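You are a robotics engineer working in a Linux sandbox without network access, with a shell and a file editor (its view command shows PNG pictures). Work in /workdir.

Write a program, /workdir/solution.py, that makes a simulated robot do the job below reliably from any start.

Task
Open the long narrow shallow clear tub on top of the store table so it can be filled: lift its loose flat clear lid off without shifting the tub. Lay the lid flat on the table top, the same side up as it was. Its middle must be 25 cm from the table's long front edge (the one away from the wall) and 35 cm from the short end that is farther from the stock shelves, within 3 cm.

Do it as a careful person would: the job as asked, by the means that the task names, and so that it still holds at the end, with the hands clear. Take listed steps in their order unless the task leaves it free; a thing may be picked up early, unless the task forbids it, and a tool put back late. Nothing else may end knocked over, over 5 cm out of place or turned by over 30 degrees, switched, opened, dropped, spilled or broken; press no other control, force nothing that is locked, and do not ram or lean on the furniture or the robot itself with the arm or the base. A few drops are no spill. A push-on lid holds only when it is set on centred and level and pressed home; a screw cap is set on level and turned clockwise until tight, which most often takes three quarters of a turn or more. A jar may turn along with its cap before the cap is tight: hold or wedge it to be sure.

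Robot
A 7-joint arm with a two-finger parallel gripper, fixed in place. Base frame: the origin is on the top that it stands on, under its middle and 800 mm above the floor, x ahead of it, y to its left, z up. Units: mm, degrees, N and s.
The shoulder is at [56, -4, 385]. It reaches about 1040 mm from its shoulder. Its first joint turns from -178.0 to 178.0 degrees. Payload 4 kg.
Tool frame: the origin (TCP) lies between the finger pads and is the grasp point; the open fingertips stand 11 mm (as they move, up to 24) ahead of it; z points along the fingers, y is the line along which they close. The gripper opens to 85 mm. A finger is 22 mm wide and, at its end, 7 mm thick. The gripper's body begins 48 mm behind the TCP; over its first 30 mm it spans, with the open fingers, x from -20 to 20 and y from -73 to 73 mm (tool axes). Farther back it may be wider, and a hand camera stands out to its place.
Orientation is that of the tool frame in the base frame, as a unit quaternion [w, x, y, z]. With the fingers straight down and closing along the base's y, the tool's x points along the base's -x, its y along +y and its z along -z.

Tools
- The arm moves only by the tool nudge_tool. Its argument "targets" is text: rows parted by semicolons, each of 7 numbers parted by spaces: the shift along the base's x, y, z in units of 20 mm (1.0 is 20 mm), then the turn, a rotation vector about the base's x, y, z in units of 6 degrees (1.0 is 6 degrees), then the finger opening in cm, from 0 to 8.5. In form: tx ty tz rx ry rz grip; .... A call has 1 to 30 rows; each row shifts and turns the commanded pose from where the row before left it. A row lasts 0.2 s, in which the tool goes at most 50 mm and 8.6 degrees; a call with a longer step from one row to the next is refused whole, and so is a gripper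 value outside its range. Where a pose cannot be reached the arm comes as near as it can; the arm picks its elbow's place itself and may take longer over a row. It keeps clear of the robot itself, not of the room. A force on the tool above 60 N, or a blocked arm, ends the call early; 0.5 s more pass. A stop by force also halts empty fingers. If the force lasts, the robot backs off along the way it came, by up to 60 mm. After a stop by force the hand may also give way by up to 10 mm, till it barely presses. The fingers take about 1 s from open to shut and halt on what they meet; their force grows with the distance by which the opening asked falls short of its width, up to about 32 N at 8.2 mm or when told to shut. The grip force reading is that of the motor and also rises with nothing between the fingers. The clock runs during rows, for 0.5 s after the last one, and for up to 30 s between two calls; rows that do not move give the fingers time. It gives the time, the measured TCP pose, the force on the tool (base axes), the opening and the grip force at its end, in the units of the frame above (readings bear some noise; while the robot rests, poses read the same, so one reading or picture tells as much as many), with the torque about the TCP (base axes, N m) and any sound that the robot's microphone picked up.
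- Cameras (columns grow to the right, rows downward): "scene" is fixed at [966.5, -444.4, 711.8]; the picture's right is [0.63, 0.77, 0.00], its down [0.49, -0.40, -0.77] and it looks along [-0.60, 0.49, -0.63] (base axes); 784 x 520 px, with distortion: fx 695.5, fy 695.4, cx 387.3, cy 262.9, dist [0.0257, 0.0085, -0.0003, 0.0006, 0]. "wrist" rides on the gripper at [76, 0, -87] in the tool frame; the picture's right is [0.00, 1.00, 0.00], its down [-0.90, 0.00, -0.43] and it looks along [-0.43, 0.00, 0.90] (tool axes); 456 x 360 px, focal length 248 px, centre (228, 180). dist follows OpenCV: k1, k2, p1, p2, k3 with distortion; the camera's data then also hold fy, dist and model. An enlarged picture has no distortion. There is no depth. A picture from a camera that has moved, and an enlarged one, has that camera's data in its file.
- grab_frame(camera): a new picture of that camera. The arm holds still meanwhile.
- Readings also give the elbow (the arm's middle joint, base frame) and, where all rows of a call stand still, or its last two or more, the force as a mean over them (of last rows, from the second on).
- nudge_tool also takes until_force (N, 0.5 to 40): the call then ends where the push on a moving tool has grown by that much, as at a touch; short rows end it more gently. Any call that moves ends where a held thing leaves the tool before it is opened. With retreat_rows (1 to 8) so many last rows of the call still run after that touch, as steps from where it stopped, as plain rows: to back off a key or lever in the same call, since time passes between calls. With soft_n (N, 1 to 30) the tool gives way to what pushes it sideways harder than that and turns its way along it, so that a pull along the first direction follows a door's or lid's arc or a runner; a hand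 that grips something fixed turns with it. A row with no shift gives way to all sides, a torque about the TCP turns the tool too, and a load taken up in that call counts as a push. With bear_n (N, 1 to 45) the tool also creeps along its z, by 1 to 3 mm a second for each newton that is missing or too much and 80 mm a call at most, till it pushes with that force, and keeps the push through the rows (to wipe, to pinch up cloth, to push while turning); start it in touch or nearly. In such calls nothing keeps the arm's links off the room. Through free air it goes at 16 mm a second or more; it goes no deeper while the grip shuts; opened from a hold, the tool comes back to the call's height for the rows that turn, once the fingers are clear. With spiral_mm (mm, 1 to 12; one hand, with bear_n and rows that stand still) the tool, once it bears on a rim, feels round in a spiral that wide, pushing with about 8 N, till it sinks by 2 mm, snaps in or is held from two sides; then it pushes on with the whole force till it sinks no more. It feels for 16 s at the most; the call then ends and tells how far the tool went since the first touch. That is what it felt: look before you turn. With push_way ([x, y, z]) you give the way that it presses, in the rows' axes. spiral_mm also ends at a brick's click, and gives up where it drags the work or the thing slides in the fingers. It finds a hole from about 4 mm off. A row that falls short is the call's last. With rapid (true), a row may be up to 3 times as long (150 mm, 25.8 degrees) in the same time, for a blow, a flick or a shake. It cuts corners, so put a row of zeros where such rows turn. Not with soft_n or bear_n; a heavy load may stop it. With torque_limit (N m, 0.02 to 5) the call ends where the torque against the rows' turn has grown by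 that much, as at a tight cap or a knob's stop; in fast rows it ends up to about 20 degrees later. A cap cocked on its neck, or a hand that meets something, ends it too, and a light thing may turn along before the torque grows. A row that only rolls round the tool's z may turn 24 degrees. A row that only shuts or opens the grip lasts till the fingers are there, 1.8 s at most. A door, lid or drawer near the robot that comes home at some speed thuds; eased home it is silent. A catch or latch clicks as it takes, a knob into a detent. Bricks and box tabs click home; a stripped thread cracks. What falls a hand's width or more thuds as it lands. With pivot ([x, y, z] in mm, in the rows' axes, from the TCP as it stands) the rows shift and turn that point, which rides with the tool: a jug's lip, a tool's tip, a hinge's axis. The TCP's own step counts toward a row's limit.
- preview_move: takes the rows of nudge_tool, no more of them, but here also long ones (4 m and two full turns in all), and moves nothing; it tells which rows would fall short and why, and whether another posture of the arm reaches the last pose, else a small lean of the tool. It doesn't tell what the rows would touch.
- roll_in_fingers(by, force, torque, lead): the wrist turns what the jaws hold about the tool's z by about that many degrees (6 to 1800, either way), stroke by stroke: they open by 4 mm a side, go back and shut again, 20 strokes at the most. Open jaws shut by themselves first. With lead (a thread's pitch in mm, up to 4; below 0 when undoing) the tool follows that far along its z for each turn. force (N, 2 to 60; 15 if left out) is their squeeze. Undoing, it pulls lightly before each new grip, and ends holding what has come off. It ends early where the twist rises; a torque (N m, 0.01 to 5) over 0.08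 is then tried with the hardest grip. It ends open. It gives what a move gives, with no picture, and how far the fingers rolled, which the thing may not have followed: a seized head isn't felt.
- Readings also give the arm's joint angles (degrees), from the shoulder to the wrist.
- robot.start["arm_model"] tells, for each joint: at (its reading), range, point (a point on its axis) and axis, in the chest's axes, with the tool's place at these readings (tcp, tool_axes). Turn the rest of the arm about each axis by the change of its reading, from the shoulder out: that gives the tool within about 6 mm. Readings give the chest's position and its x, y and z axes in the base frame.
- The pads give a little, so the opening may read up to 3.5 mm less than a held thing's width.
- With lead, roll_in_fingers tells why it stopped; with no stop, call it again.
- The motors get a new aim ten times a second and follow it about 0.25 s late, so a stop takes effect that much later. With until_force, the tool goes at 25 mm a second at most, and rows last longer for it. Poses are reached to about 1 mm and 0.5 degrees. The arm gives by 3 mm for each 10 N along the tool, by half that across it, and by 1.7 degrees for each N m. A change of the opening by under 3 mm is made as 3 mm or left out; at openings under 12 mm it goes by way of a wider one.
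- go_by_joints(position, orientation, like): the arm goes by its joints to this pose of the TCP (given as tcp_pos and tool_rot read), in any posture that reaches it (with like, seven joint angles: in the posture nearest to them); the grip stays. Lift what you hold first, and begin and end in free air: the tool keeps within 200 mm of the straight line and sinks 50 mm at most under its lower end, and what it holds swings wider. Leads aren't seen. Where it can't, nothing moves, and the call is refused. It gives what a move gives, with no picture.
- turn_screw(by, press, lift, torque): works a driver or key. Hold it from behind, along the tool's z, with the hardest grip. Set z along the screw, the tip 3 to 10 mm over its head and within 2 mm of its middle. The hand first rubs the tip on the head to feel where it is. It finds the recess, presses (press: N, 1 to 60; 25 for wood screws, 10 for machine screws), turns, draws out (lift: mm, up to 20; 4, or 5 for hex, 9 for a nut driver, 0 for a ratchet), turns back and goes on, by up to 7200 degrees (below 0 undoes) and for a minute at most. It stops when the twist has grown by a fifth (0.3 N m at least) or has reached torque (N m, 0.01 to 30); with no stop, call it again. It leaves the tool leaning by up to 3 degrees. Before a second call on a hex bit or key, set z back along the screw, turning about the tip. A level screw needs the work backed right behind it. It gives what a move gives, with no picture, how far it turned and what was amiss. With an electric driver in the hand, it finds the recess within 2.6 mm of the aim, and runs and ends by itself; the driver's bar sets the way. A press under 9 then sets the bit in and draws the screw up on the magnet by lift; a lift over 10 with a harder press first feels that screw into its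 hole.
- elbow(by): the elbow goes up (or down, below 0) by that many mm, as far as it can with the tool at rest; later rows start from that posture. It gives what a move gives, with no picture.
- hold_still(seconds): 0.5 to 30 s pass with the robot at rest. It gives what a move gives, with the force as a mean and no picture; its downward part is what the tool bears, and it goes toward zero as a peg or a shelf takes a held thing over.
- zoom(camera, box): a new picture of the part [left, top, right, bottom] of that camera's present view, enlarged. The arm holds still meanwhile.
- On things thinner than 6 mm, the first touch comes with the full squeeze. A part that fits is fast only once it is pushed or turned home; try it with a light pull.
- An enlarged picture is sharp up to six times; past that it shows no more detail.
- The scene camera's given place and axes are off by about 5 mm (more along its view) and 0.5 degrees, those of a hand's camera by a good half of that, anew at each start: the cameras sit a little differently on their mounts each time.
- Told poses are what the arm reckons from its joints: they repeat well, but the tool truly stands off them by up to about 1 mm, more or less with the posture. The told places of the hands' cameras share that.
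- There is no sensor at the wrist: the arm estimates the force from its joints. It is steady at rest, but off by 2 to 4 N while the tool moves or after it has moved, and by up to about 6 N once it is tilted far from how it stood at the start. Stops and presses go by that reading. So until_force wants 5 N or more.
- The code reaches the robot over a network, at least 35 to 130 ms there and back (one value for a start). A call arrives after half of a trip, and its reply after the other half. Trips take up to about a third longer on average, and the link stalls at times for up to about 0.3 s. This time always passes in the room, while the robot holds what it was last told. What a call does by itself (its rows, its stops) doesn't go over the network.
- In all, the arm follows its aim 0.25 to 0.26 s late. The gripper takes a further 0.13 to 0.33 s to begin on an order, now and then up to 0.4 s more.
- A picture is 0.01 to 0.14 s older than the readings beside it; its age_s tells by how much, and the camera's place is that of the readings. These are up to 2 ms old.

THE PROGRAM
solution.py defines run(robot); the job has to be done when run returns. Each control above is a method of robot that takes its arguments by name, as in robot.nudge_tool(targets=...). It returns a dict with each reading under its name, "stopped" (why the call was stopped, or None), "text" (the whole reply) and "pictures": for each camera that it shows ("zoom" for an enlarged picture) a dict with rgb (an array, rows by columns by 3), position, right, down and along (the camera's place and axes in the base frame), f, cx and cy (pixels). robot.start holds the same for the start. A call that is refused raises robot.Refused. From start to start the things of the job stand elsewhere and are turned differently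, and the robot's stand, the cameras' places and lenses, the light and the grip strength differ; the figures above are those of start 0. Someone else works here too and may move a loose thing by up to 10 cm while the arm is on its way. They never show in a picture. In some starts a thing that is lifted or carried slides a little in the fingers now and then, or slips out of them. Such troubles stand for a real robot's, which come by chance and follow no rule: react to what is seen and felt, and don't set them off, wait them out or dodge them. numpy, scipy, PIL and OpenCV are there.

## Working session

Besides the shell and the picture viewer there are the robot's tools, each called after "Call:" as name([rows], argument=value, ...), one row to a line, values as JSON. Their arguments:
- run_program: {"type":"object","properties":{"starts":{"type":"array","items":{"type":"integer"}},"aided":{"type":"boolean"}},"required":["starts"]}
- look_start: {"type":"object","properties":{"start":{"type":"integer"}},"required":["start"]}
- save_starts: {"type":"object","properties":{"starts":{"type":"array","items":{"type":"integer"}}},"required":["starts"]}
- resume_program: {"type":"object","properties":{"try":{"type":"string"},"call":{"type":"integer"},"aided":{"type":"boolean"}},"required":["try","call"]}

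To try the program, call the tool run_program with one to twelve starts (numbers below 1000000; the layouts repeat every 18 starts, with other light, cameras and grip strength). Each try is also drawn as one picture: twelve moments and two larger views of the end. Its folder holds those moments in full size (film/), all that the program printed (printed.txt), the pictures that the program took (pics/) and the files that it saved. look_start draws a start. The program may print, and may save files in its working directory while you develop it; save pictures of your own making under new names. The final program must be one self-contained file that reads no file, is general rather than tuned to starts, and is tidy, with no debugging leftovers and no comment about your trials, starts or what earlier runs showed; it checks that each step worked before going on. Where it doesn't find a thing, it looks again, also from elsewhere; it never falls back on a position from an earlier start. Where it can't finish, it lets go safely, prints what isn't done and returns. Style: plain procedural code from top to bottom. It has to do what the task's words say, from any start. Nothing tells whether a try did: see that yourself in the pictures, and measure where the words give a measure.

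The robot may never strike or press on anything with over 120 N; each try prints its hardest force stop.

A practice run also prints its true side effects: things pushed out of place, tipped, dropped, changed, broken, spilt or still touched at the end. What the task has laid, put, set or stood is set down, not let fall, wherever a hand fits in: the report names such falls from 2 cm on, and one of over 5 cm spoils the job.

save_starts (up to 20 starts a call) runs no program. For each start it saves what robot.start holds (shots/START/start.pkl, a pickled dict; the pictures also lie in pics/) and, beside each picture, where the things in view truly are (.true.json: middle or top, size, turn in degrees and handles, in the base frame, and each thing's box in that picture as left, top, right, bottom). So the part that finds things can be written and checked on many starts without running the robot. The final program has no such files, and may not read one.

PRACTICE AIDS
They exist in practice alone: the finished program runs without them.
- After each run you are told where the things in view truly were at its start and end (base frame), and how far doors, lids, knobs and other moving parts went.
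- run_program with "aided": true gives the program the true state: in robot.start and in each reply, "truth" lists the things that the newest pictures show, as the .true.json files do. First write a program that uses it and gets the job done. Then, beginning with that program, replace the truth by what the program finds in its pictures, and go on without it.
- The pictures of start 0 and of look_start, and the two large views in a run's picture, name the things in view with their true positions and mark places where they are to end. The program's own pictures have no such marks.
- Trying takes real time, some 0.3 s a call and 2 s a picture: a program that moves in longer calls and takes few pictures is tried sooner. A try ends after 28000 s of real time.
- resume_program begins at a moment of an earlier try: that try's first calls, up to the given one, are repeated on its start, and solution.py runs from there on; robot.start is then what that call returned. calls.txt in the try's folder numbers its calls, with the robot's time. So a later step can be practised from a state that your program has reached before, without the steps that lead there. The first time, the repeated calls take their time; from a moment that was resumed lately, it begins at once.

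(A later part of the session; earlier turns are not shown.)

```bash
cd /workdir/dev && cat -n sol.py | sed -n 1,300p
```

```text
     1	"""Lift the loose lid off the clear tub and lay it at its place on the table.
     2	
     3	The lid is far wider than the gripper, so a level hand pinches its overhanging corner, draws
     4	it out a little, takes a deeper hold and lifts it off. It is set down across the table's front
     5	edge, where the lower finger has room, and then slid home with the fingertips.
     6	
     7	Lengths are in mm and angles in degrees, in the base frame; the table top is z = 0.
     8	"""
     9	import cv2
    10	import numpy as np
    11	from scipy.optimize import least_squares
    12	from scipy.spatial.transform import Rotation
    13	
    14	# The job and its things
    15	FROM_FRONT, FROM_END, ALLOWED = 250.0, 350.0, 30.0
    16	LID_HALF = np.array([92.5, 177.5])
    17	LID_THICK = 6.0
    18	TUB_HALF = np.array([85.0, 170.0])
    19	TUB_HEIGHT = 75.0
    20	
    21	# The robot
    22	CAMERA = np.array([76.0, 0.0, -87.0])   # in the tool frame
    23	TIP_OPEN, TIP_SHUT = 11.0, 24.0         # fingertips ahead of the TCP
    24	FINGER_HALF = 11.0
    25	WIDE, AJAR, SHUT = 85.0, 20.0, 0.0
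    26	SHOULDER = np.array([56.0, -4.0, 385.0])
    27	WRIST_BEHIND, WRIST_REACH = 310.0, 700.0
    28	UPRIGHT_POSTURE = [-5, 30, 0, 70, 0, 80, -85]
    29	LEVEL_POSTURE = [-62, 88, -12, 75, -65, 85, 70]
    30	
    31	# The plan
    32	PINCH = 6.5                             # fingertips past the corner; the tub is 10.6 past it
    33	DRAW = 35.0                             # how far the lid is drawn out for the deep hold
    34	DEEP = np.array([12.0, 12.0, 0.0])      # TCP from the corner in that hold, in the lid's axes
    35	OVERHANG = 60.0                         # of the lid beyond the front edge as it is set down
    36	CLOSE_ENOUGH = 10.0
    37	
    38	# Camera places as (position, hand yaw, hand pitch)
    39	TABLE_VIEWS = [((560, -195, 485), 90, -15), ((780, -150, 420), 180, -20),
    40	               ((780, 60, 420), 180, -20), ((440, -280, 500), 90, -15)]
    41	LID_SEARCH_PLACES = [(560, -110), (640, 40), (420, 40), (420, -200), (640, -200)]
    42	
    43	# Grid of the top-down maps
    44	CELL = 2.5
    45	MAP_X, MAP_Y = np.arange(100.0, 1000.0, CELL), np.arange(-550.0, 550.0, CELL)
    46	UP = np.array([0.0, 0.0, 1.0])
    47	
    48	
    49	def turn(axes, angles):
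    50	    return Rotation.from_euler(axes, angles, degrees=True).as_matrix()
    51	
    52	
    53	# ------------------------------------------------------------------ pictures
    54	
    55	def project(picture, points):
    56	    """Pixels of base-frame points, and whether each is in the picture and clear of the fingers."""
    57	    rays = points - picture["position"]
    58	    depth = np.maximum(rays @ picture["along"], 1.0)
    59	    u, v = rays @ picture["right"] / depth, rays @ picture["down"] / depth
    60	    k1, k2, p1, p2, k3 = picture.get("dist", np.zeros(5))
    61	    r2 = np.minimum(u * u + v * v, 2.0)
    62	    gain = 1 + r2 * (k1 + r2 * (k2 + r2 * k3))
    63	    bent_u = u * gain + 2 * p1 * u * v + p2 * (r2 + 2 * u * u)
    64	    bent_v = v * gain + 2 * p2 * u * v + p1 * (r2 + 2 * v * v)
    65	    col = picture["cx"] + picture["f"] * bent_u
    66	    row = picture["cy"] + picture.get("fy", picture["f"]) * bent_v
    67	    height, width = picture["rgb"].shape[:2]
    68	    seen = (col > 2) & (col < width - 3) & (row > 2) & (row < height - 3) & (r2 < 2.0)
    69	    if picture["on_hand"]:
    70	        fingers = (np.abs(u) > 0.27) & (v > 0.09 + 0.9 * np.maximum(np.abs(u) - 0.55, 0))
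    71	        seen &= ~fingers & (v < 0.6)
    72	    return col, row, seen
    73	
    74	
    75	def sample(picture, image, points):
    76	    """The image's values at a 2-D array of points, and whether each was seen."""
    77	    col, row, seen = project(picture, points)
    78	    values = cv2.remap(image, col.astype(np.float32), row.astype(np.float32), cv2.INTER_LINEAR,
    79	                       borderMode=cv2.BORDER_REPLICATE)
    80	    return values, seen
    81	
    82	
    83	def blueness(picture):
    84	    """Log ratio of blue to red: the clear plastic raises it over wood, floor and wall alike."""
    85	    rgb = cv2.GaussianBlur(picture["rgb"].astype(np.float32), (0, 0), 0.7) + 20
    86	    return np.log(rgb[..., 2] / rgb[..., 0])
    87	
    88	
    89	def plane(height):
    90	    x, y = np.meshgrid(MAP_X, MAP_Y)
    91	    return np.dstack([x, y, np.full_like(x, height)])
    92	
    93	
    94	# ------------------------------------------------------------------ seeing the table
    95	
    96	def table_rim(picture):
    97	    """Points of the table top where its bright wood borders on the dark floor."""
    98	    points = plane(0.0)
    99	    red, seen = sample(picture, picture["rgb"][..., 0].astype(np.float32), points)
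   100	    blue, _ = sample(picture, blueness(picture), points)
   101	    warmth = red * (1 - np.exp(blue))
   102	    surely_wood = seen & (warmth >= np.percentile(warmth[seen], 93))
   103	    wood_red, wood_blue = np.median(red[surely_wood]), np.median(blue[surely_wood])
   104	    wood = seen & (red > 0.62 * wood_red) & (blue < wood_blue + 0.16)
   105	    wood = cv2.morphologyEx(wood.astype(np.uint8), cv2.MORPH_OPEN, np.ones((3, 3), np.uint8))
   106	    floor = cv2.dilate((seen & (red < 0.5 * wood_red)).astype(np.uint8), np.ones((5, 5), np.uint8))
   107	    return points[(wood > cv2.erode(wood, np.ones((3, 3), np.uint8))) & (floor > 0)]
   108	
   109	
   110	def longest_line(offsets):
   111	    """Length and offset of the 5 mm band that holds most rim points."""
   112	    counts, bounds = np.histogram(offsets, np.arange(-1200.0, 1200.0))
   113	    counts = np.convolve(counts, np.ones(5), "same")
   114	    return counts.max() * CELL, bounds[counts.argmax()] + 0.5
   115	
   116	
   117	def find_front_edge(rim):
   118	    """The table's yaw, its front edge's offset and how far along that edge was seen; or None."""
   119	    rim = rim[rim[:, 1] < 0]
   120	    yaw = max(np.arange(-30, 30.1, 0.5), key=lambda a: longest_line(rim @ turn("z", a)[:, 1])[0])
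   121	    local = rim @ turn("z", yaw)
   122	    length, front = longest_line(local[:, 1])
   123	    if length < 200:
   124	        return None
   125	    edge = rim[np.abs(local[:, 1] - front) < 5]
   126	    yaw = np.degrees(np.arctan(np.polyfit(edge[:, 0], edge[:, 1], 1)[0]))
   127	    local = edge @ turn("z", yaw)
   128	    return yaw, np.median(local[:, 1]), np.percentile(local[:, 0], 97)
   129	
   130	
   131	def find_far_end(rim, yaw, front, seen_to):
   132	    """The offset of the table's far end along the front edge; or None."""
   133	    local = rim @ turn("z", yaw)
   134	    offsets = local[(local[:, 1] > front + 10) & (local[:, 0] > seen_to - 15), 0]
   135	    length, end = longest_line(offsets)
   136	    return np.mean(offsets[np.abs(offsets - end) < 5]) if length >= 45 else None
   137	
   138	
   139	# ------------------------------------------------------------------ seeing the lid
   140	# A lid pose is the middle of its top face (x, y, z), then its yaw, roll and pitch.
   141	
   142	def lid_axes(lid):
   143	    return turn("ZYX", lid[3:])
   144	
   145	
   146	def is_level(lid):
   147	    return lid_axes(lid)[2, 2] > np.cos(np.radians(5))
   148	
   149	
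   150	def near_corner(lid):
   151	    """The lid's corner toward the robot and the table's front edge, at z = 0."""
   152	    return np.append(lid[:2], 0) - turn("z", lid[3]) @ np.append(LID_HALF, 0)
   153	
   154	
   155	def outline(spacing):
   156	    """Points along the lid's outline in its own frame, with their inward normals."""
   157	    points, normals = [], []
   158	    for axis in (0, 1):
   159	        span = LID_HALF[1 - axis] - 5
   160	        for side in (-1, 1):
   161	            for place in np.linspace(-span, span, int(2 * span / spacing) + 1):
   162	                points.append(np.roll([side * LID_HALF[axis], place], axis))
   163	                normals.append(np.roll([-side, 0.0], axis))
   164	    return np.pad(points, ((0, 0), (0, 1))), np.pad(normals, ((0, 0), (0, 1)))
   165	
   166	
   167	def search_lid(picture, height, yaws):
   168	    """The level pose at this height along whose outline the blueness rises most."""
   169	    blue, seen = sample(picture, blueness(picture), plane(height))
   170	    slope_y, slope_x = np.gradient(cv2.GaussianBlur(blue, (0, 0), 1.0))
   171	    seen = cv2.erode(seen.astype(np.uint8), np.ones((5, 5), np.uint8))
   172	    weight = seen / (np.hypot(slope_x, slope_y) + 0.02)
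   173	    slopes = [(slope * weight).astype(np.float32) for slope in (slope_x, slope_y)]
   174	    points, normals = outline(CELL)
   175	    radius = int(np.linalg.norm(LID_HALF) / CELL) + 2
   176	    best_score, best = -np.inf, None
   177	    for yaw in yaws:
   178	        cells = np.rint(points @ turn("z", yaw).T / CELL).astype(int) + radius
   179	        score = 0
   180	        for slope, inward in zip(slopes, turn("z", yaw) @ normals.T):
   181	            kernel = np.zeros((2 * radius + 1, 2 * radius + 1), np.float32)
   182	            np.add.at(kernel, (cells[:, 1], cells[:, 0]), inward)
   183	            score = score + cv2.filter2D(slope, -1, kernel, borderType=cv2.BORDER_CONSTANT)
   184	        _, peak, _, (col, row) = cv2.minMaxLoc(score)
   185	        if peak > best_score:
   186	            best_score, best = peak, np.array([MAP_X[col], MAP_Y[row], height, yaw, 0.0, 0.0])
   187	    return best
   188	
   189	
   190	def fit_lid(picture, lid, free, ranges):
   191	    """Fit the pose values numbered in free to edges sought within ever narrower ranges.
   192	
   193	    Gives the pose and, for each of the four sides, the length of it that lies on an edge.
   194	    """
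   195	    blue = blueness(picture)
   196	    lid = np.array(lid, float)
   197	    spacing = 5.0
   198	    points, normals = outline(spacing)
   199	    tangents = np.cross(normals, UP)
   200	    for reach in ranges:
   201	        axes = lid_axes(lid)
   202	        eye = (picture["position"] - lid[:3]) @ axes
   203	        pixel = abs(eye[2]) / picture["f"]
   204	        # Where a side faces the camera, the outline is that side's lower edge.
   205	        facing = np.sum((eye - points) * normals, 1) < 0
   206	        edge = points - np.outer(np.where(facing, LID_THICK - 0.5, 0.5), UP)
   207	        steps = np.arange(-reach - 1.5 * pixel, reach + 1.5 * pixel, max(pixel / 3, 0.05))
   208	        lines = edge[:, None] + steps[:, None] * normals[:, None]
   209	        cuts = [sample(picture, blue, lid[:3] + (lines + aside * tangents[:, None]) @ axes.T)
   210	                for aside in np.linspace(-3, 3, 5)]
   211	        profile = np.mean([values for values, _ in cuts], 0)
   212	        rise = profile[:, 6:] - profile[:, :-6]
   213	        summit = (rise[:, 1:-1] >= rise[:, :-2]) & (rise[:, 1:-1] > rise[:, 2:])
   214	        summit &= rise[:, 1:-1] > np.maximum(0.025, 0.55 * rise.max(1))[:, None]
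   215	        found = summit.any(1) & np.all([seen.all(1) for _, seen in cuts], 0)
   216	        if found.sum() < 12:
   217	            return lid, np.zeros(4)
   218	        outermost = steps[summit.argmax(1) + 4]
   219	        rays = (edge + outermost[:, None] * normals - eye)[found] @ axes.T
   220	
   221	        def misses(values):
   222	            lid[free] = values
   223	            moved_axes = lid_axes(lid)
   224	            moved_eye, moved_rays = (picture["position"] - lid[:3]) @ moved_axes, rays @ moved_axes
   225	            hits = moved_eye + moved_rays * ((edge[found, 2] - moved_eye[2]) / moved_rays[:, 2])[:, None]
   226	            return np.sum((hits - edge[found]) * normals[found], 1)
   227	
   228	        solved = least_squares(misses, lid[free], loss="cauchy", f_scale=max(reach / 6, 0.5), x_scale="jac")
   229	        fitting = normals[found][np.abs(misses(solved.x)) < 1.0 + pixel / 2]
   230	    counts = [np.sum(fitting[:, axis] == side) for axis in (0, 1) for side in (1, -1)]
   231	    return lid, spacing * np.array(counts)
   232	
   233	
   234	def square_corners(picture, lid):
   235	    """How many corners are filled with plastic; the open tub's rim has round ones."""
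   236	    blue, count = blueness(picture), 0
   237	    for signs in ((1, 1), (1, -1), (-1, 1), (-1, -1)):
   238	        insets = np.array([[(3, 3), (3, 4), (4, 3)], [(-4, -4), (-4, 3), (3, -4)], [(5, 25), (25, 5), (25, 25)]])
   239	        local = np.pad((LID_HALF - insets) * signs, ((0, 0), (0, 0), (0, 1)))
   240	        values, seen = sample(picture, blue, lid[:3] + local @ lid_axes(lid).T)
   241	        tip, outside, inside = np.median(values, 1)
   242	        count += bool(seen.all() and tip - outside > max(0.04, 0.35 * (inside - outside)))
   243	    return count
   244	
   245	
   246	def lid_candidates(picture):
   247	    """Fitted poses with their share of the outline on edges, the best first."""
   248	    fits = []
   249	    for height in (LID_THICK, TUB_HEIGHT / 2 + LID_THICK, TUB_HEIGHT + LID_THICK):
   250	        rough = search_lid(picture, height, np.arange(-90, 90, 3))
   251	        lid, _ = fit_lid(picture, rough, [0, 1, 2, 3], (16, 8))
   252	        lid, lengths = fit_lid(picture, lid, [0, 1, 2, 3, 4, 5], (16, 8, 5))
   253	        if is_level(lid):
   254	            lid, lengths = fit_lid(picture, np.append(lid[:4], [0, 0]), [0, 1, 2, 3], (8, 5))
   255	        if -20 < lid[2] < TUB_HEIGHT + 35 and lid_axes(lid)[2, 2] > 0.6:
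   256	            fits.append((lid, lengths.sum() / (4 * LID_HALF.sum())))
   257	    return sorted(fits, key=lambda fit: -fit[1])
   258	
   259	
   260	# ------------------------------------------------------------------ moving
   261	# arm holds the robot, its last readings, the opening asked and where a held lid can be put back.
   262	
   263	def tcp(arm):
   264	    return np.array(arm["readings"]["tcp_pos"], float)
   265	
   266	
   267	def tool_axes(arm):
   268	    return Rotation.from_quat(np.roll(arm["readings"]["tool_rot"], -1)).as_matrix()
   269	
   270	
   271	def upright(yaw, pitch=0.0):
   272	    """Fingers down; at yaw 90 the camera is on the front edge's side. A pitch below 0 steepens its view."""
   273	    return turn("ZY", [yaw, -pitch]) @ np.diag([-1.0, 1.0, -1.0])
   274	
   275	
   276	def level(heading):
   277	    """Fingers level and closing vertically, with the camera on the side away from the table."""
   278	    return turn("z", heading) @ np.array([[0.0, 0.0, 1.0], [-1.0, 0.0, 0.0], [0.0, -1.0, 0.0]])
   279	
   280	
   281	def shift(arm, step, spin=(0, 0, 0), speed=40.0, **options):
   282	    """Shift and turn the tool, easing in and out; speed is in mm a row. Tells why it stopped, if it did."""
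   283	    count = int(np.ceil(np.pi / 2 * max(np.linalg.norm(step) / speed, np.linalg.norm(spin) / 8.0, 0.1)))
   284	    calls = int(np.ceil(count / 30))
   285	    rows = int(np.ceil(count / calls))
   286	    shares = np.sin(np.pi * (np.arange(rows) + 0.5) / rows)
   287	    whole = np.append(np.divide(step, 20), np.divide(spin, 6)) / calls / shares.sum()
   288	    targets = "; ".join(" ".join(f"{value:.4f}" for value in np.append(whole * share, arm["opening"] / 10))
   289	                        for share in shares)
   290	    for _ in range(calls):
   291	        arm["readings"] = arm["robot"].nudge_tool(targets=targets, **options)
   292	        if arm["readings"]["stopped"]:
   293	            break
   294	    return arm["readings"]["stopped"]
   295	
   296	
   297	def move(arm, position, axes=None, speed=40.0, **options):
   298	    """Go straight to a pose. Tells whether the tool got there."""
   299	    axes = tool_axes(arm) if axes is None else axes
   300	    spin = Rotation.from_matrix(axes @ tool_axes(arm).T).as_rotvec(degrees=True)
```

```bash
cd /workdir/dev && cat -n sol.py | sed -n 300,620p; cat wrap.py
```

```text
   300	    spin = Rotation.from_matrix(axes @ tool_axes(arm).T).as_rotvec(degrees=True)
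   301	    stopped = shift(arm, position - tcp(arm), spin, speed, **options)
   302	    return not stopped and np.linalg.norm(position - tcp(arm)) < 5
   303	
   304	
   305	def reach(arm, position, axes, speed=40.0):
   306	    """A move through free air that has to succeed."""
   307	    if not (move(arm, position, axes, speed) or move(arm, position, axes, speed / 2)):
   308	        raise RuntimeError(f"the hand can't get to {np.round(position)}")
   309	
   310	
   311	def change_posture(arm, position, axes, like):
   312	    orientation = np.roll(Rotation.from_matrix(axes).as_quat(), 1)
   313	    arm["readings"] = arm["robot"].go_by_joints(position=position.tolist(), orientation=orientation.tolist(), like=like)
   314	    if arm["readings"]["stopped"]:
   315	        raise RuntimeError(f"the arm was stopped: {arm['readings']['stopped']}")
   316	
   317	
   318	def set_fingers(arm, opening):
   319	    arm["opening"] = opening
   320	    arm["readings"] = arm["robot"].nudge_tool(targets=f"0 0 0 0 0 0 {opening / 10:.2f}")
   321	
   322	
   323	def holds_lid(arm):
   324	    return arm["opening"] == SHUT and abs(arm["readings"]["gripper_width"] - LID_THICK) < 3.5
   325	
   326	
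   327	def withdraw(arm):
   328	    """Open the level hand, draw it straight back from the lid and raise it."""
   329	    set_fingers(arm, AJAR + 5)
   330	    shift(arm, -70 * tool_axes(arm)[:, 2], speed=15)
   331	    shift(arm, (280 - tcp(arm)[2]) * UP)
   332	
   333	
   334	def take_picture(arm, camera, box=None):
   335	    if box is None:
   336	        picture = arm["robot"].grab_frame(camera=camera)["pictures"][camera]
   337	    else:
   338	        picture = arm["robot"].zoom(camera=camera, box=box)["pictures"]["zoom"]
   339	    return dict(picture, on_hand=camera == "wrist")
   340	
   341	
   342	def aim_camera(arm, eye, yaw, pitch):
   343	    """Bring the hand's camera to this place, or as near as the arm reaches."""
   344	    axes = upright(yaw, pitch)
   345	    position = np.array(eye, float) - axes @ CAMERA
   346	    wrist = position - WRIST_BEHIND * axes[:, 2] - SHOULDER
   347	    position -= wrist * max(0.0, 1 - WRIST_REACH / np.linalg.norm(wrist))
   348	    arm["opening"] = WIDE
   349	    if tool_axes(arm)[2, 2] > -0.7 or tool_axes(arm)[:, 0] @ axes[:, 0] < -0.5:
   350	        change_posture(arm, position, axes, UPRIGHT_POSTURE)
   351	    reach(arm, position, axes)
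   352	
   353	
   354	# ------------------------------------------------------------------ the steps
   355	
   356	def measure_table(arm):
   357	    """The corner of the front edge and the end far from the shelves, and the table's yaw."""
   358	    rims, front_edge = [], None
   359	    for view in TABLE_VIEWS:
   360	        aim_camera(arm, *view)
   361	        rims.append(table_rim(take_picture(arm, "wrist")))
   362	        front_edge = front_edge or find_front_edge(rims[-1])
   363	        for rim in rims if front_edge else []:
   364	            end = find_far_end(rim, *front_edge)
   365	            if end is not None:
   366	                yaw, front, _ = front_edge
   367	                return turn("z", yaw) @ [end, front, 0.0], yaw
   368	    raise RuntimeError("the table's front edge and far end were not found")
   369	
   370	
   371	def look_over(arm, place):
   372	    aim_camera(arm, (place[0], place[1] - 80, 430), 90, -10)
   373	    return take_picture(arm, "wrist")
   374	
   375	
   376	def locate_lid(arm, expected):
   377	    """The lid's pose, as seen from above it."""
   378	    for place in expected + LID_SEARCH_PLACES:
   379	        picture = look_over(arm, place)
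   380	        fits = lid_candidates(picture)
   381	        for lid, share in fits:
   382	            if share > 0.25 and np.linalg.norm(lid[:2] - place) > 50:
   383	                closer = look_over(arm, lid[:2])
   384	                seen = [(closer, fit) for fit in lid_candidates(closer)]
   385	            else:
   386	                seen = [(picture, (lid, share))]
   387	            for view, (lid, share) in seen:
   388	                if share > 0.55 and square_corners(view, lid) >= 2:
   389	                    return lid
   390	    raise RuntimeError("the lid was not found")
   391	
   392	
   393	def measure_corner(arm, lid):
   394	    """The lid on the tub, with its near corner measured closely; or None if it isn't there.
   395	
   396	    The two views are half a turn apart, so the error of the camera's mount cancels in their mean.
   397	    """
   398	    lid = np.array([lid[0], lid[1], TUB_HEIGHT + LID_THICK, lid[3], 0.0, 0.0])
   399	    spot = near_corner(lid) + turn("z", lid[3]) @ [25.0, 25.0, lid[2]]
   400	    fits = []
   401	    for yaw in (90, 180, 270):
   402	        aim_camera(arm, spot + 170 * UP, yaw, -15)
   403	        if yaw != 180:
   404	            picture = take_picture(arm, "wrist", [114, 44, 342, 224])
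   405	            fit, lengths = fit_lid(picture, lid, [0, 1], (16, 8, 3))
   406	            if min(lengths[0], lengths[2]) < 35:
   407	                return None
   408	            fits.append(fit)
   409	    return np.mean(fits, 0) if np.linalg.norm(fits[0] - fits[1]) < 20 else None
   410	
   411	
   412	def lid_in_scene(arm, lid):
   413	    """Where the fixed camera sees the lid on the tub: rough, but it repeats closely."""
   414	    return search_lid(take_picture(arm, "scene"), TUB_HEIGHT + LID_THICK, lid[3] + np.arange(-4, 5, 2))[:2]
   415	
   416	
   417	def choose_heading(lid, hold):
   418	    """The hand's heading from the lid's short axis: as near the lid's diagonal as the arm reaches."""
   419	    for heading in range(50, 10, -5):
   420	        wrist = hold - WRIST_BEHIND * level(lid[3] + heading)[:, 2]
   421	        if np.linalg.norm(wrist - SHOULDER) < WRIST_REACH:
   422	            return heading
   423	    raise RuntimeError("the lid's corner is out of reach")
   424	
   425	
   426	def take_lid(arm, lid, tub, references):
   427	    """Get a deep hold on the lid's near corner. Gives the hand's heading on the lid, or None."""
   428	    frame = turn("z", lid[3])
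   429	    corner = near_corner(lid) + (TUB_HEIGHT + LID_THICK / 2 + 0.4) * UP
   430	    stands_out = -TUB_HALF - ((corner - tub[:3]) @ turn("z", tub[3]))[:2]
   431	    draw = frame @ [0.0, -max(0.0, DRAW + LID_HALF[1] - TUB_HALF[1] - stands_out[1]), 0.0]
   432	    hold = corner + draw + frame @ DEEP
   433	    heading = choose_heading(lid, hold)
   434	    axes = level(lid[3] + heading)
   435	    ahead = axes[:, 2]
   436	
   437	    change_posture(arm, corner - 70 * ahead + 200 * UP, axes, LEVEL_POSTURE)
   438	    arm["opening"] = AJAR
   439	    reach(arm, corner - 70 * ahead + 30 * UP, axes)
   440	    reach(arm, corner - 50 * ahead, axes, 10)
   441	    seen = lid_in_scene(arm, lid)
   442	    unmoved = any(np.linalg.norm(seen - reference) < 4 for reference in references)
   443	    references.append(seen)
   444	    if not unmoved:
   445	        print("The lid seems to have been moved; measuring it again.")
   446	        return None
   447	
   448	    if np.linalg.norm(draw) > 3:
   449	        move(arm, corner + (PINCH - TIP_SHUT) * ahead, axes, 6)
   450	        set_fingers(arm, SHUT)
   451	        if holds_lid(arm):
   452	            shift(arm, draw + 0.6 * UP, speed=5)
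   453	        if not holds_lid(arm):
   454	            print("The pinch on the lid's corner didn't hold.")
   455	            return None
   456	        set_fingers(arm, AJAR)
   457	    move(arm, hold, axes, 8)
   458	    set_fingers(arm, SHUT)
   459	    if not holds_lid(arm):
   460	        print("The deep hold missed the lid.")
   461	        return None
   462	    arm["put_back"] = hold, axes
   463	    return heading
   464	
   465	
   466	def lay_lid(arm, heading, middle, yaw):
   467	    """Lift the held lid off and set it down with its middle here. Tells whether it stayed in the hand."""
   468	    frame, axes = turn("z", yaw), level(yaw + heading)
   469	    over = near_corner(np.append(middle, yaw)) + frame @ DEEP
   470	    height = tcp(arm)[2] + 15
   471	    for position, orientation, speed in ((tcp(arm) + 15 * UP, None, 4), (over + height * UP, axes, 14),
   472	                                         (over + 25 * UP, axes, 10)):
   473	        arrived = move(arm, position, orientation, speed)
   474	        if not holds_lid(arm):
   475	            return False
   476	        if not arrived and not move(arm, position, orientation, speed):
   477	            raise RuntimeError("the way with the lid is blocked")
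   478	    # If the lower finger meets the table, try again farther out from the edge.
   479	    for outward in (0, 15, 30):
   480	        place = over - outward * frame[:, 1]
   481	        if outward:
   482	            move(arm, place + 25 * UP, axes, 5)
   483	        landed = move(arm, place + (LID_THICK / 2 + 0.5) * UP, axes, 4, until_force=12)
   484	        if landed or not holds_lid(arm) or tcp(arm)[2] < LID_THICK:
   485	            return holds_lid(arm)
   486	        shift(arm, 15 * UP, speed=5)
   487	    raise RuntimeError("the lid can't be set down")
   488	
   489	
   490	def slide(arm, start, step, yaw, spin=0.0):
   491	    """Lower the open fingertips to start, move them by step along the table and lift them."""
   492	    axes = upright(yaw + 90)
   493	    position = start + TIP_OPEN * UP
   494	    reach(arm, position + 110 * UP, axes)
   495	    reach(arm, position + 15 * UP, axes, 20)
   496	    move(arm, position, axes, 4)
   497	    shift(arm, step, spin * UP, speed=8)
   498	    shift(arm, 12 * UP, speed=5)
   499	    shift(arm, 110 * UP)
   500	
   501	
   502	def slide_home(arm, lid, goal, yaw):
   503	    """Push the lid by its front edge if it lies in line with the goal; else move it by a light press."""
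   504	    frame = turn("z", yaw)
   505	    middle = np.append(lid[:2], 0.0)
   506	    aside, ahead, _ = (goal - middle) @ frame
   507	    askew = (yaw - lid[3] + 90) % 180 - 90
   508	    if abs(aside) < 12 and ahead > 0 and abs(askew) < 5:
   509	        start = middle + frame @ [0.0, -LID_HALF[1] - FINGER_HALF - 22, 2.0]
   510	        slide(arm, start, frame @ [0.0, ahead + 22, 0.0], yaw)
   511	    else:
   512	        spin = np.clip(askew, -30, 30)
   513	        slide(arm, middle + (LID_THICK - 2.5) * UP, goal - middle, yaw - spin, spin)
   514	
   515	
   516	def draw_off_tub(arm, lid):
   517	    """Ease a lid that leans on the tub down its slope, by a fingertip on its low side."""
   518	    raise RuntimeError("the lid leans")
   519	
   520	
   521	def let_go(arm):
   522	    """Put a held lid back on the tub, and take the hand away."""
   523	    if holds_lid(arm) and arm["put_back"]:
   524	        position, axes = arm["put_back"]
   525	        shift(arm, (position[2] + 15 - tcp(arm)[2]) * UP, speed=10)
   526	        move(arm, position + 15 * UP, axes, 14)
   527	        move(arm, position, axes, 4, until_force=12)
   528	    if tool_axes(arm)[2, 2] > -0.7:
   529	        withdraw(arm)
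   530	    elif tcp(arm)[2] < 200:
   531	        shift(arm, (200 - tcp(arm)[2]) * UP)
   532	
   533	
   534	def open_tub(arm):
   535	    reach(arm, np.array([480.0, -150.0, 380.0]), tool_axes(arm))
   536	    eye, yaw, pitch = TABLE_VIEWS[0]
   537	    change_posture(arm, eye - upright(yaw, pitch) @ CAMERA, upright(yaw, pitch), UPRIGHT_POSTURE)
   538	    table_corner, table_yaw = measure_table(arm)
   539	    table = turn("z", table_yaw)
   540	    goal = table_corner + table @ [-FROM_END, FROM_FRONT, 0.0]
   541	    print(f"The lid's place is at {np.round(goal[:2])}.")
   542	
   543	    aim, tub, touched, expected, references, miss = goal, None, False, [], [], np.inf
   544	    for _ in range(10):
   545	        lid = locate_lid(arm, expected)
   546	        expected = [lid[:2]]
   547	        lying = is_level(lid) and lid[2] < TUB_HEIGHT / 2
   548	        miss = np.linalg.norm(lid[:2] - goal[:2]) if lying else np.inf
   549	        print(f"The lid is at {np.round(lid[:3])}, turned by {lid[3]:.0f} degrees.")
   550	        if lying and np.linalg.norm(lid[:2] - aim[:2]) < CLOSE_ENOUGH:
   551	            break
   552	        if lying:
   553	            slide_home(arm, lid, aim, table_yaw)
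   554	            expected = [aim[:2]]
   555	        elif not is_level(lid):
   556	            draw_off_tub(arm, lid)
   557	        else:
   558	            references = references[-1:] + [lid_in_scene(arm, lid)]
   559	            lid = measure_corner(arm, lid)
   560	            if lid is None:
   561	                continue
   562	            if not touched:
   563	                tub = lid
   564	            heading = take_lid(arm, lid, tub, references)
   565	            touched = touched or arm["opening"] == SHUT
   566	            if heading is not None:
   567	                landing = aim - (FROM_FRONT - LID_HALF[1] + OVERHANG) * table[:, 1]
   568	                if not lay_lid(arm, heading, landing, table_yaw):
   569	                    print("The lid slipped out of the fingers.")
   570	                expected = [landing[:2]]
   571	            withdraw(arm)
   572	    if miss > ALLOWED:
   573	        raise RuntimeError("the lid doesn't lie at its place")
   574	    print(f"Done: the lid lies flat, {miss:.0f} mm from its place.")
   575	
   576	
   577	def run(robot):
   578	    arm = {"robot": robot, "readings": robot.start, "opening": WIDE, "put_back": None}
   579	    try:
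   580	        open_tub(arm)
   581	    except (RuntimeError, robot.Refused) as trouble:
   582	        let_go(arm)
   583	        print(f"Not done: {trouble}.")

# ---------------- development wrapper
import pickle, builtins, sys, time
def print(*a,**k):
    with open('log.txt','a') as f: builtins.print(*a,file=f)
_run=run
class Proxy:
    def __init__(s,robot):
        s.r=robot; s.start=robot.start; s.Refused=robot.Refused; s.T={}; s.D=[]; s.n=0; s.last=robot.start; s.state={}
        s.note('start',robot.start)
    def note(s,name,r):
        for t in r.get('truth') or []: s.T[t['name']]=t
        l=s.T.get('tub lid'); b=s.T.get('clear tub')
        f=sys._getframe(1); names=[]
        while f:
            if f.f_code.co_name not in ('call','note','shift','move','reach','run','open_tub','<module>','__init__') and f.f_code.co_filename==_run.__code__.co_filename: names.append(f.f_code.co_name)
            f=f.f_back
        o='  #%d %s %s lid %s tub %s'%(s.n,name,'<'.join(names[:2]),l and (l['centre'],l['yaw'],l['tilt']),b and (b['centre'][:2],b['yaw']))
        if 'tcp_pos' in r:
            s.last=r; o+=' t %.0f p %s F %s w %.1f J %s %s'%(r['clock'],r['tcp_pos'],r['contact_force'],r['gripper_width'],[int(j) for j in r['joint angles']],'STOP '+r['stopped'] if r['stopped'] else '')
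        print(o)
        if name in('grab_frame','zoom'):
            k,p=list(r['pictures'].items())[0]
            s.D.append(dict(tag=names[1] if len(names)>1 else '',cam=k,pic=p,truth=dict(s.T),n=s.n))
            pickle.dump(s.D,open('data.pkl','wb'))
    def __getattr__(s,name):
        def call(**k):
            s.n+=1
            r=fault(s,name,k)
            if r is None: r=getattr(s.r,name)(**k)
            s.note(name,r); return r
        return call
def caller(name):
    f=sys._getframe(1)
    while f:
        if f.f_code.co_name==name: return f
        f=f.f_back
def fault(s,name,k): return None
def run(robot): _run(Proxy(robot))
```

```bash
cd /workdir/dev && cp sol.py ../solution.py && cp sol.py sol_v1.py && ls ../runs | tail -8
```

```text
007_start5
007_start8
008_start0
008_start1
008_start13
008_start15
008_start5
008_start8
```

Call:
run_program(starts=[1008,1009,1010,1011,1012,1013,1014,1015,1016,1017,1018,1019])

```text
start 1008: the program ran to its end; ended at 98 s after 43 calls; force stops 0; side effects: none; picture: runs/009_start1008/film.png
truly, at the start (base frame, mm): tub lid middle [650.0, 26.0, 78.0], turned 180.0 degrees; store table top [300.0, -52.0, 0.0], turned 0.0 degrees; clear tub middle [650.0, 26.0, 38.0], turned 180.0 degrees
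truly, at the end (base frame, mm): tub lid middle [423.0, -4.0, 3.0], turned -180.0 degrees; store table top [300.0, -52.0, 0.0], turned 0.0 degrees; clear tub middle [650.0, 26.0, 38.0], turned 180.0 degrees
The lid's place is at [426.  -3.].
The lid is at [653.  25.  77.], turned by -0 degrees.
The lid is at [ 426. -139.    5.], turned by -0 degrees.
The lid is at [425.  -6.   5.], turned by -0 degrees.
Done: the lid lies flat, 2 mm from its place.

start 1009: the program ran to its end; ended at 106 s after 45 calls; force stops 0; side effects: none; picture: runs/009_start1009/film.png
truly, at the start (base frame, mm): tub lid middle [650.0, -75.0, 78.0], turned 180.0 degrees; store table top [300.0, -52.0, 0.0], turned 0.0 degrees; clear tub middle [650.0, -75.0, 38.0], turned 180.0 degrees
truly, at the end (base frame, mm): tub lid middle [427.0, -7.0, 3.0], turned -180.0 degrees; store table top [300.0, -52.0, 0.0], turned 0.0 degrees; clear tub middle [650.0, -75.0, 38.0], turned 180.0 degrees
The lid's place is at [425.  -7.].
The lid is at [650. -80.  86.], turned by 0 degrees.
The lid is at [ 427. -145.   11.], turned by 0 degrees.
The lid is at [427. -13.  11.], turned by 0 degrees.
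Done: the lid lies flat, 6 mm from its place.

start 1010: the program ran to its end; ended at 110 s after 45 calls; force stops 0; side effects: none; picture: runs/009_start1010/film.png
truly, at the start (base frame, mm): tub lid middle [650.0, 5.0, 78.0], turned 180.0 degrees; store table top [300.0, -2.0, 0.0], turned 0.0 degrees; clear tub middle [650.0, 5.0, 38.0], turned 180.0 degrees
truly, at the end (base frame, mm): tub lid middle [423.0, 47.0, 3.0], turned 180.0 degrees; store table top [300.0, -2.0, 0.0], turned 0.0 degrees; clear tub middle [650.0, 5.0, 38.0], turned 180.0 degrees
The lid's place is at [425.  47.].
The lid is at [653.   4.  80.], turned by -0 degrees.
The lid is at [427. -88.   7.], turned by -1 degrees.
The lid is at [426.  45.   7.], turned by -0 degrees.
Done: the lid lies flat, 2 mm from its place.

start 1011: the program ran to its end; ended at 102 s after 44 calls; force stops 0; side effects: none; picture: runs/009_start1011/film.png
truly, at the start (base frame, mm): tub lid middle [628.0, 0.0, 78.0], turned 180.0 degrees; store table top [250.0, -52.0, 0.0], turned 0.0 degrees; clear tub middle [628.0, 0.0, 38.0], turned 180.0 degrees
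truly, at the end (base frame, mm): tub lid middle [374.0, -4.0, 3.0], turned 180.0 degrees; store table top [250.0, -52.0, 0.0], turned 0.0 degrees; clear tub middle [628.0, 0.0, 38.0], turned 180.0 degrees
The lid's place is at [375.  -5.].
The lid is at [629.  -2.  83.], turned by 0 degrees.
The lid is at [ 374. -142.    9.], turned by 0 degrees.
The lid is at [376.  -7.   8.], turned by -0 degrees.
Done: the lid lies flat, 2 mm from its place.

start 1012: the program ran to its end; ended at 105 s after 44 calls; force stops 0; side effects: none; picture: runs/009_start1012/film.png
truly, at the start (base frame, mm): tub lid middle [694.0, 50.0, 78.0], turned 180.0 degrees; store table top [300.0, -2.0, 0.0], turned 0.0 degrees
truly, at the end (base frame, mm): tub lid middle [425.0, 47.0, 3.0], turned -180.0 degrees; store table top [300.0, -2.0, 0.0], turned 0.0 degrees; clear tub middle [694.0, 50.0, 38.0], turned 180.0 degrees
The lid's place is at [425.  48.].
The lid is at [696.  50.  81.], turned by 0 degrees.
The lid is at [427. -84.   6.], turned by -1 degrees.
The lid is at [425.  47.   6.], turned by 0 degrees.
Done: the lid lies flat, 1 mm from its place.

start 1013: the program ran to its end; ended at 117 s after 45 calls; force stops 0; side effects: none; picture: runs/009_start1013/film.png
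truly, at the start (base frame, mm): tub lid middle [650.0, -108.0, 78.0], turned 180.0 degrees; store table top [300.0, -52.0, 0.0], turned 0.0 degrees; clear tub middle [650.0, -108.0, 38.0], turned 180.0 degrees
truly, at the end (base frame, mm): tub lid middle [424.0, -3.0, 3.0], turned 180.0 degrees; store table top [300.0, -52.0, 0.0], turned 0.0 degrees; clear tub middle [650.0, -108.0, 38.0], turned 180.0 degrees
The lid's place is at [425.  -2.].
The lid is at [ 653. -108.   73.], turned by -0 degrees.
The lid is at [ 427. -136.   -1.], turned by -1 degrees.
The lid is at [427.  -4.  -1.], turned by -0 degrees.
Done: the lid lies flat, 3 mm from its place.

start 1014: the program ran to its end; ended at 117 s after 46 calls; force stops 0; side effects: none; picture: runs/009_start1014/film.png
truly, at the start (base frame, mm): tub lid middle [650.0, 99.0, 78.0], turned 180.0 degrees; store table top [300.0, -2.0, 0.0], turned 0.0 degrees; clear tub middle [650.0, 99.0, 38.0], turned 180.0 degrees
truly, at the end (base frame, mm): tub lid middle [423.0, 44.0, 3.0], turned 179.0 degrees; store table top [300.0, -2.0, 0.0], turned 0.0 degrees; clear tub middle [650.0, 99.0, 38.0], turned 180.0 degrees
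The lid's place is at [423.  44.].
The lid is at [650.  94.  77.], turned by -0 degrees.
The lid is at [421. -95.   4.], turned by -0 degrees.
The lid is at [423.  39.   4.], turned by -1 degrees.
Done: the lid lies flat, 5 mm from its place.

start 1015: the program ran to its end; ended at 112 s after 44 calls; force stops 0; side effects: none; picture: runs/009_start1015/film.png
truly, at the start (base frame, mm): tub lid middle [600.0, 91.0, 78.0], turned 180.0 degrees; store table top [250.0, -2.0, 0.0], turned 0.0 degrees; clear tub middle [600.0, 91.0, 38.0], turned 180.0 degrees
truly, at the end (base frame, mm): tub lid middle [373.0, 43.0, 3.0], turned -180.0 degrees; store table top [250.0, -2.0, 0.0], turned 0.0 degrees; clear tub middle [600.0, 91.0, 38.0], turned 180.0 degrees
The lid's place is at [374.  42.].
The lid is at [601.  88.  77.], turned by 0 degrees.
The lid is at [375. -95.   5.], turned by 0 degrees.
The lid is at [375.  38.   5.], turned by 0 degrees.
Done: the lid lies flat, 4 mm from its place.

start 1016: the program ran to its end; ended at 120 s after 49 calls; force stops 0; side effects: none; picture: runs/009_start1016/film.png
truly, at the start (base frame, mm): tub lid middle [650.0, -72.0, 78.0], turned 180.0 degrees; store table top [300.0, -52.0, 0.0], turned 0.0 degrees
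truly, at the end (base frame, mm): tub lid middle [431.0, -9.0, 3.0], turned -180.0 degrees; store table top [300.0, -52.0, 0.0], turned 0.0 degrees; clear tub middle [650.0, -72.0, 38.0], turned 180.0 degrees
The lid's place is at [431.  -9.].
The lid is at [649. -79.  75.], turned by -0 degrees.
The lid is at [ 429. -150.    2.], turned by 1 degrees.
The lid is at [430. -17.   1.], turned by 0 degrees.
Done: the lid lies flat, 7 mm from its place.

start 1017: the program ran to its end; ended at 101 s after 43 calls; force stops 0; side effects: none; picture: runs/009_start1017/film.png
truly, at the start (base frame, mm): tub lid middle [650.0, 34.0, 78.0], turned 180.0 degrees; store table top [300.0, -52.0, 0.0], turned 0.0 degrees; clear tub middle [650.0, 34.0, 38.0], turned 180.0 degrees
truly, at the end (base frame, mm): tub lid middle [421.0, -3.0, 3.0], turned -180.0 degrees; store table top [300.0, -52.0, 0.0], turned 0.0 degrees; clear tub middle [650.0, 34.0, 38.0], turned 180.0 degrees
The lid's place is at [422.  -3.].
The lid is at [652.  33.  69.], turned by 0 degrees.
The lid is at [ 424. -139.   -3.], turned by 0 degrees.
The lid is at [423.  -6.  -3.], turned by 0 degrees.
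Done: the lid lies flat, 4 mm from its place.

start 1018: the program ran to its end; ended at 117 s after 45 calls; force stops 0; side effects: none; picture: runs/009_start1018/film.png
truly, at the start (base frame, mm): tub lid middle [691.0, 0.0, 78.0], turned 180.0 degrees; store table top [300.0, -52.0, 0.0], turned 0.0 degrees; clear tub middle [691.0, 0.0, 38.0], turned 180.0 degrees
truly, at the end (base frame, mm): tub lid middle [423.0, 0.0, 3.0], turned -180.0 degrees; store table top [300.0, -52.0, 0.0], turned 0.0 degrees; clear tub middle [691.0, 0.0, 38.0], turned 180.0 degrees
The lid's place is at [425.   0.].
The lid is at [694.   3.  77.], turned by 0 degrees.
The lid is at [ 427. -130.    2.], turned by -0 degrees.
The lid is at [426.   2.   2.], turned by 0 degrees.
Done: the lid lies flat, 2 mm from its place.

start 1019: the program ran to its end; ended at 117 s after 45 calls; force stops 0; side effects: none; picture: runs/009_start1019/film.png
truly, at the start (base frame, mm): tub lid middle [600.0, -17.0, 78.0], turned 180.0 degrees; store table top [250.0, -2.0, 0.0], turned 0.0 degrees; clear tub middle [600.0, -17.0, 38.0], turned 180.0 degrees
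truly, at the end (base frame, mm): tub lid middle [370.0, 45.0, 3.0], turned 180.0 degrees; store table top [250.0, -2.0, 0.0], turned 0.0 degrees; clear tub middle [600.0, -17.0, 38.0], turned 180.0 degrees
The lid's place is at [370.  45.].
The lid is at [596. -21.  83.], turned by -0 degrees.
The lid is at [364. -92.   9.], turned by 0 degrees.
The lid is at [365.  40.   9.], turned by -0 degrees.
Done: the lid lies flat, 7 mm from its place.
```

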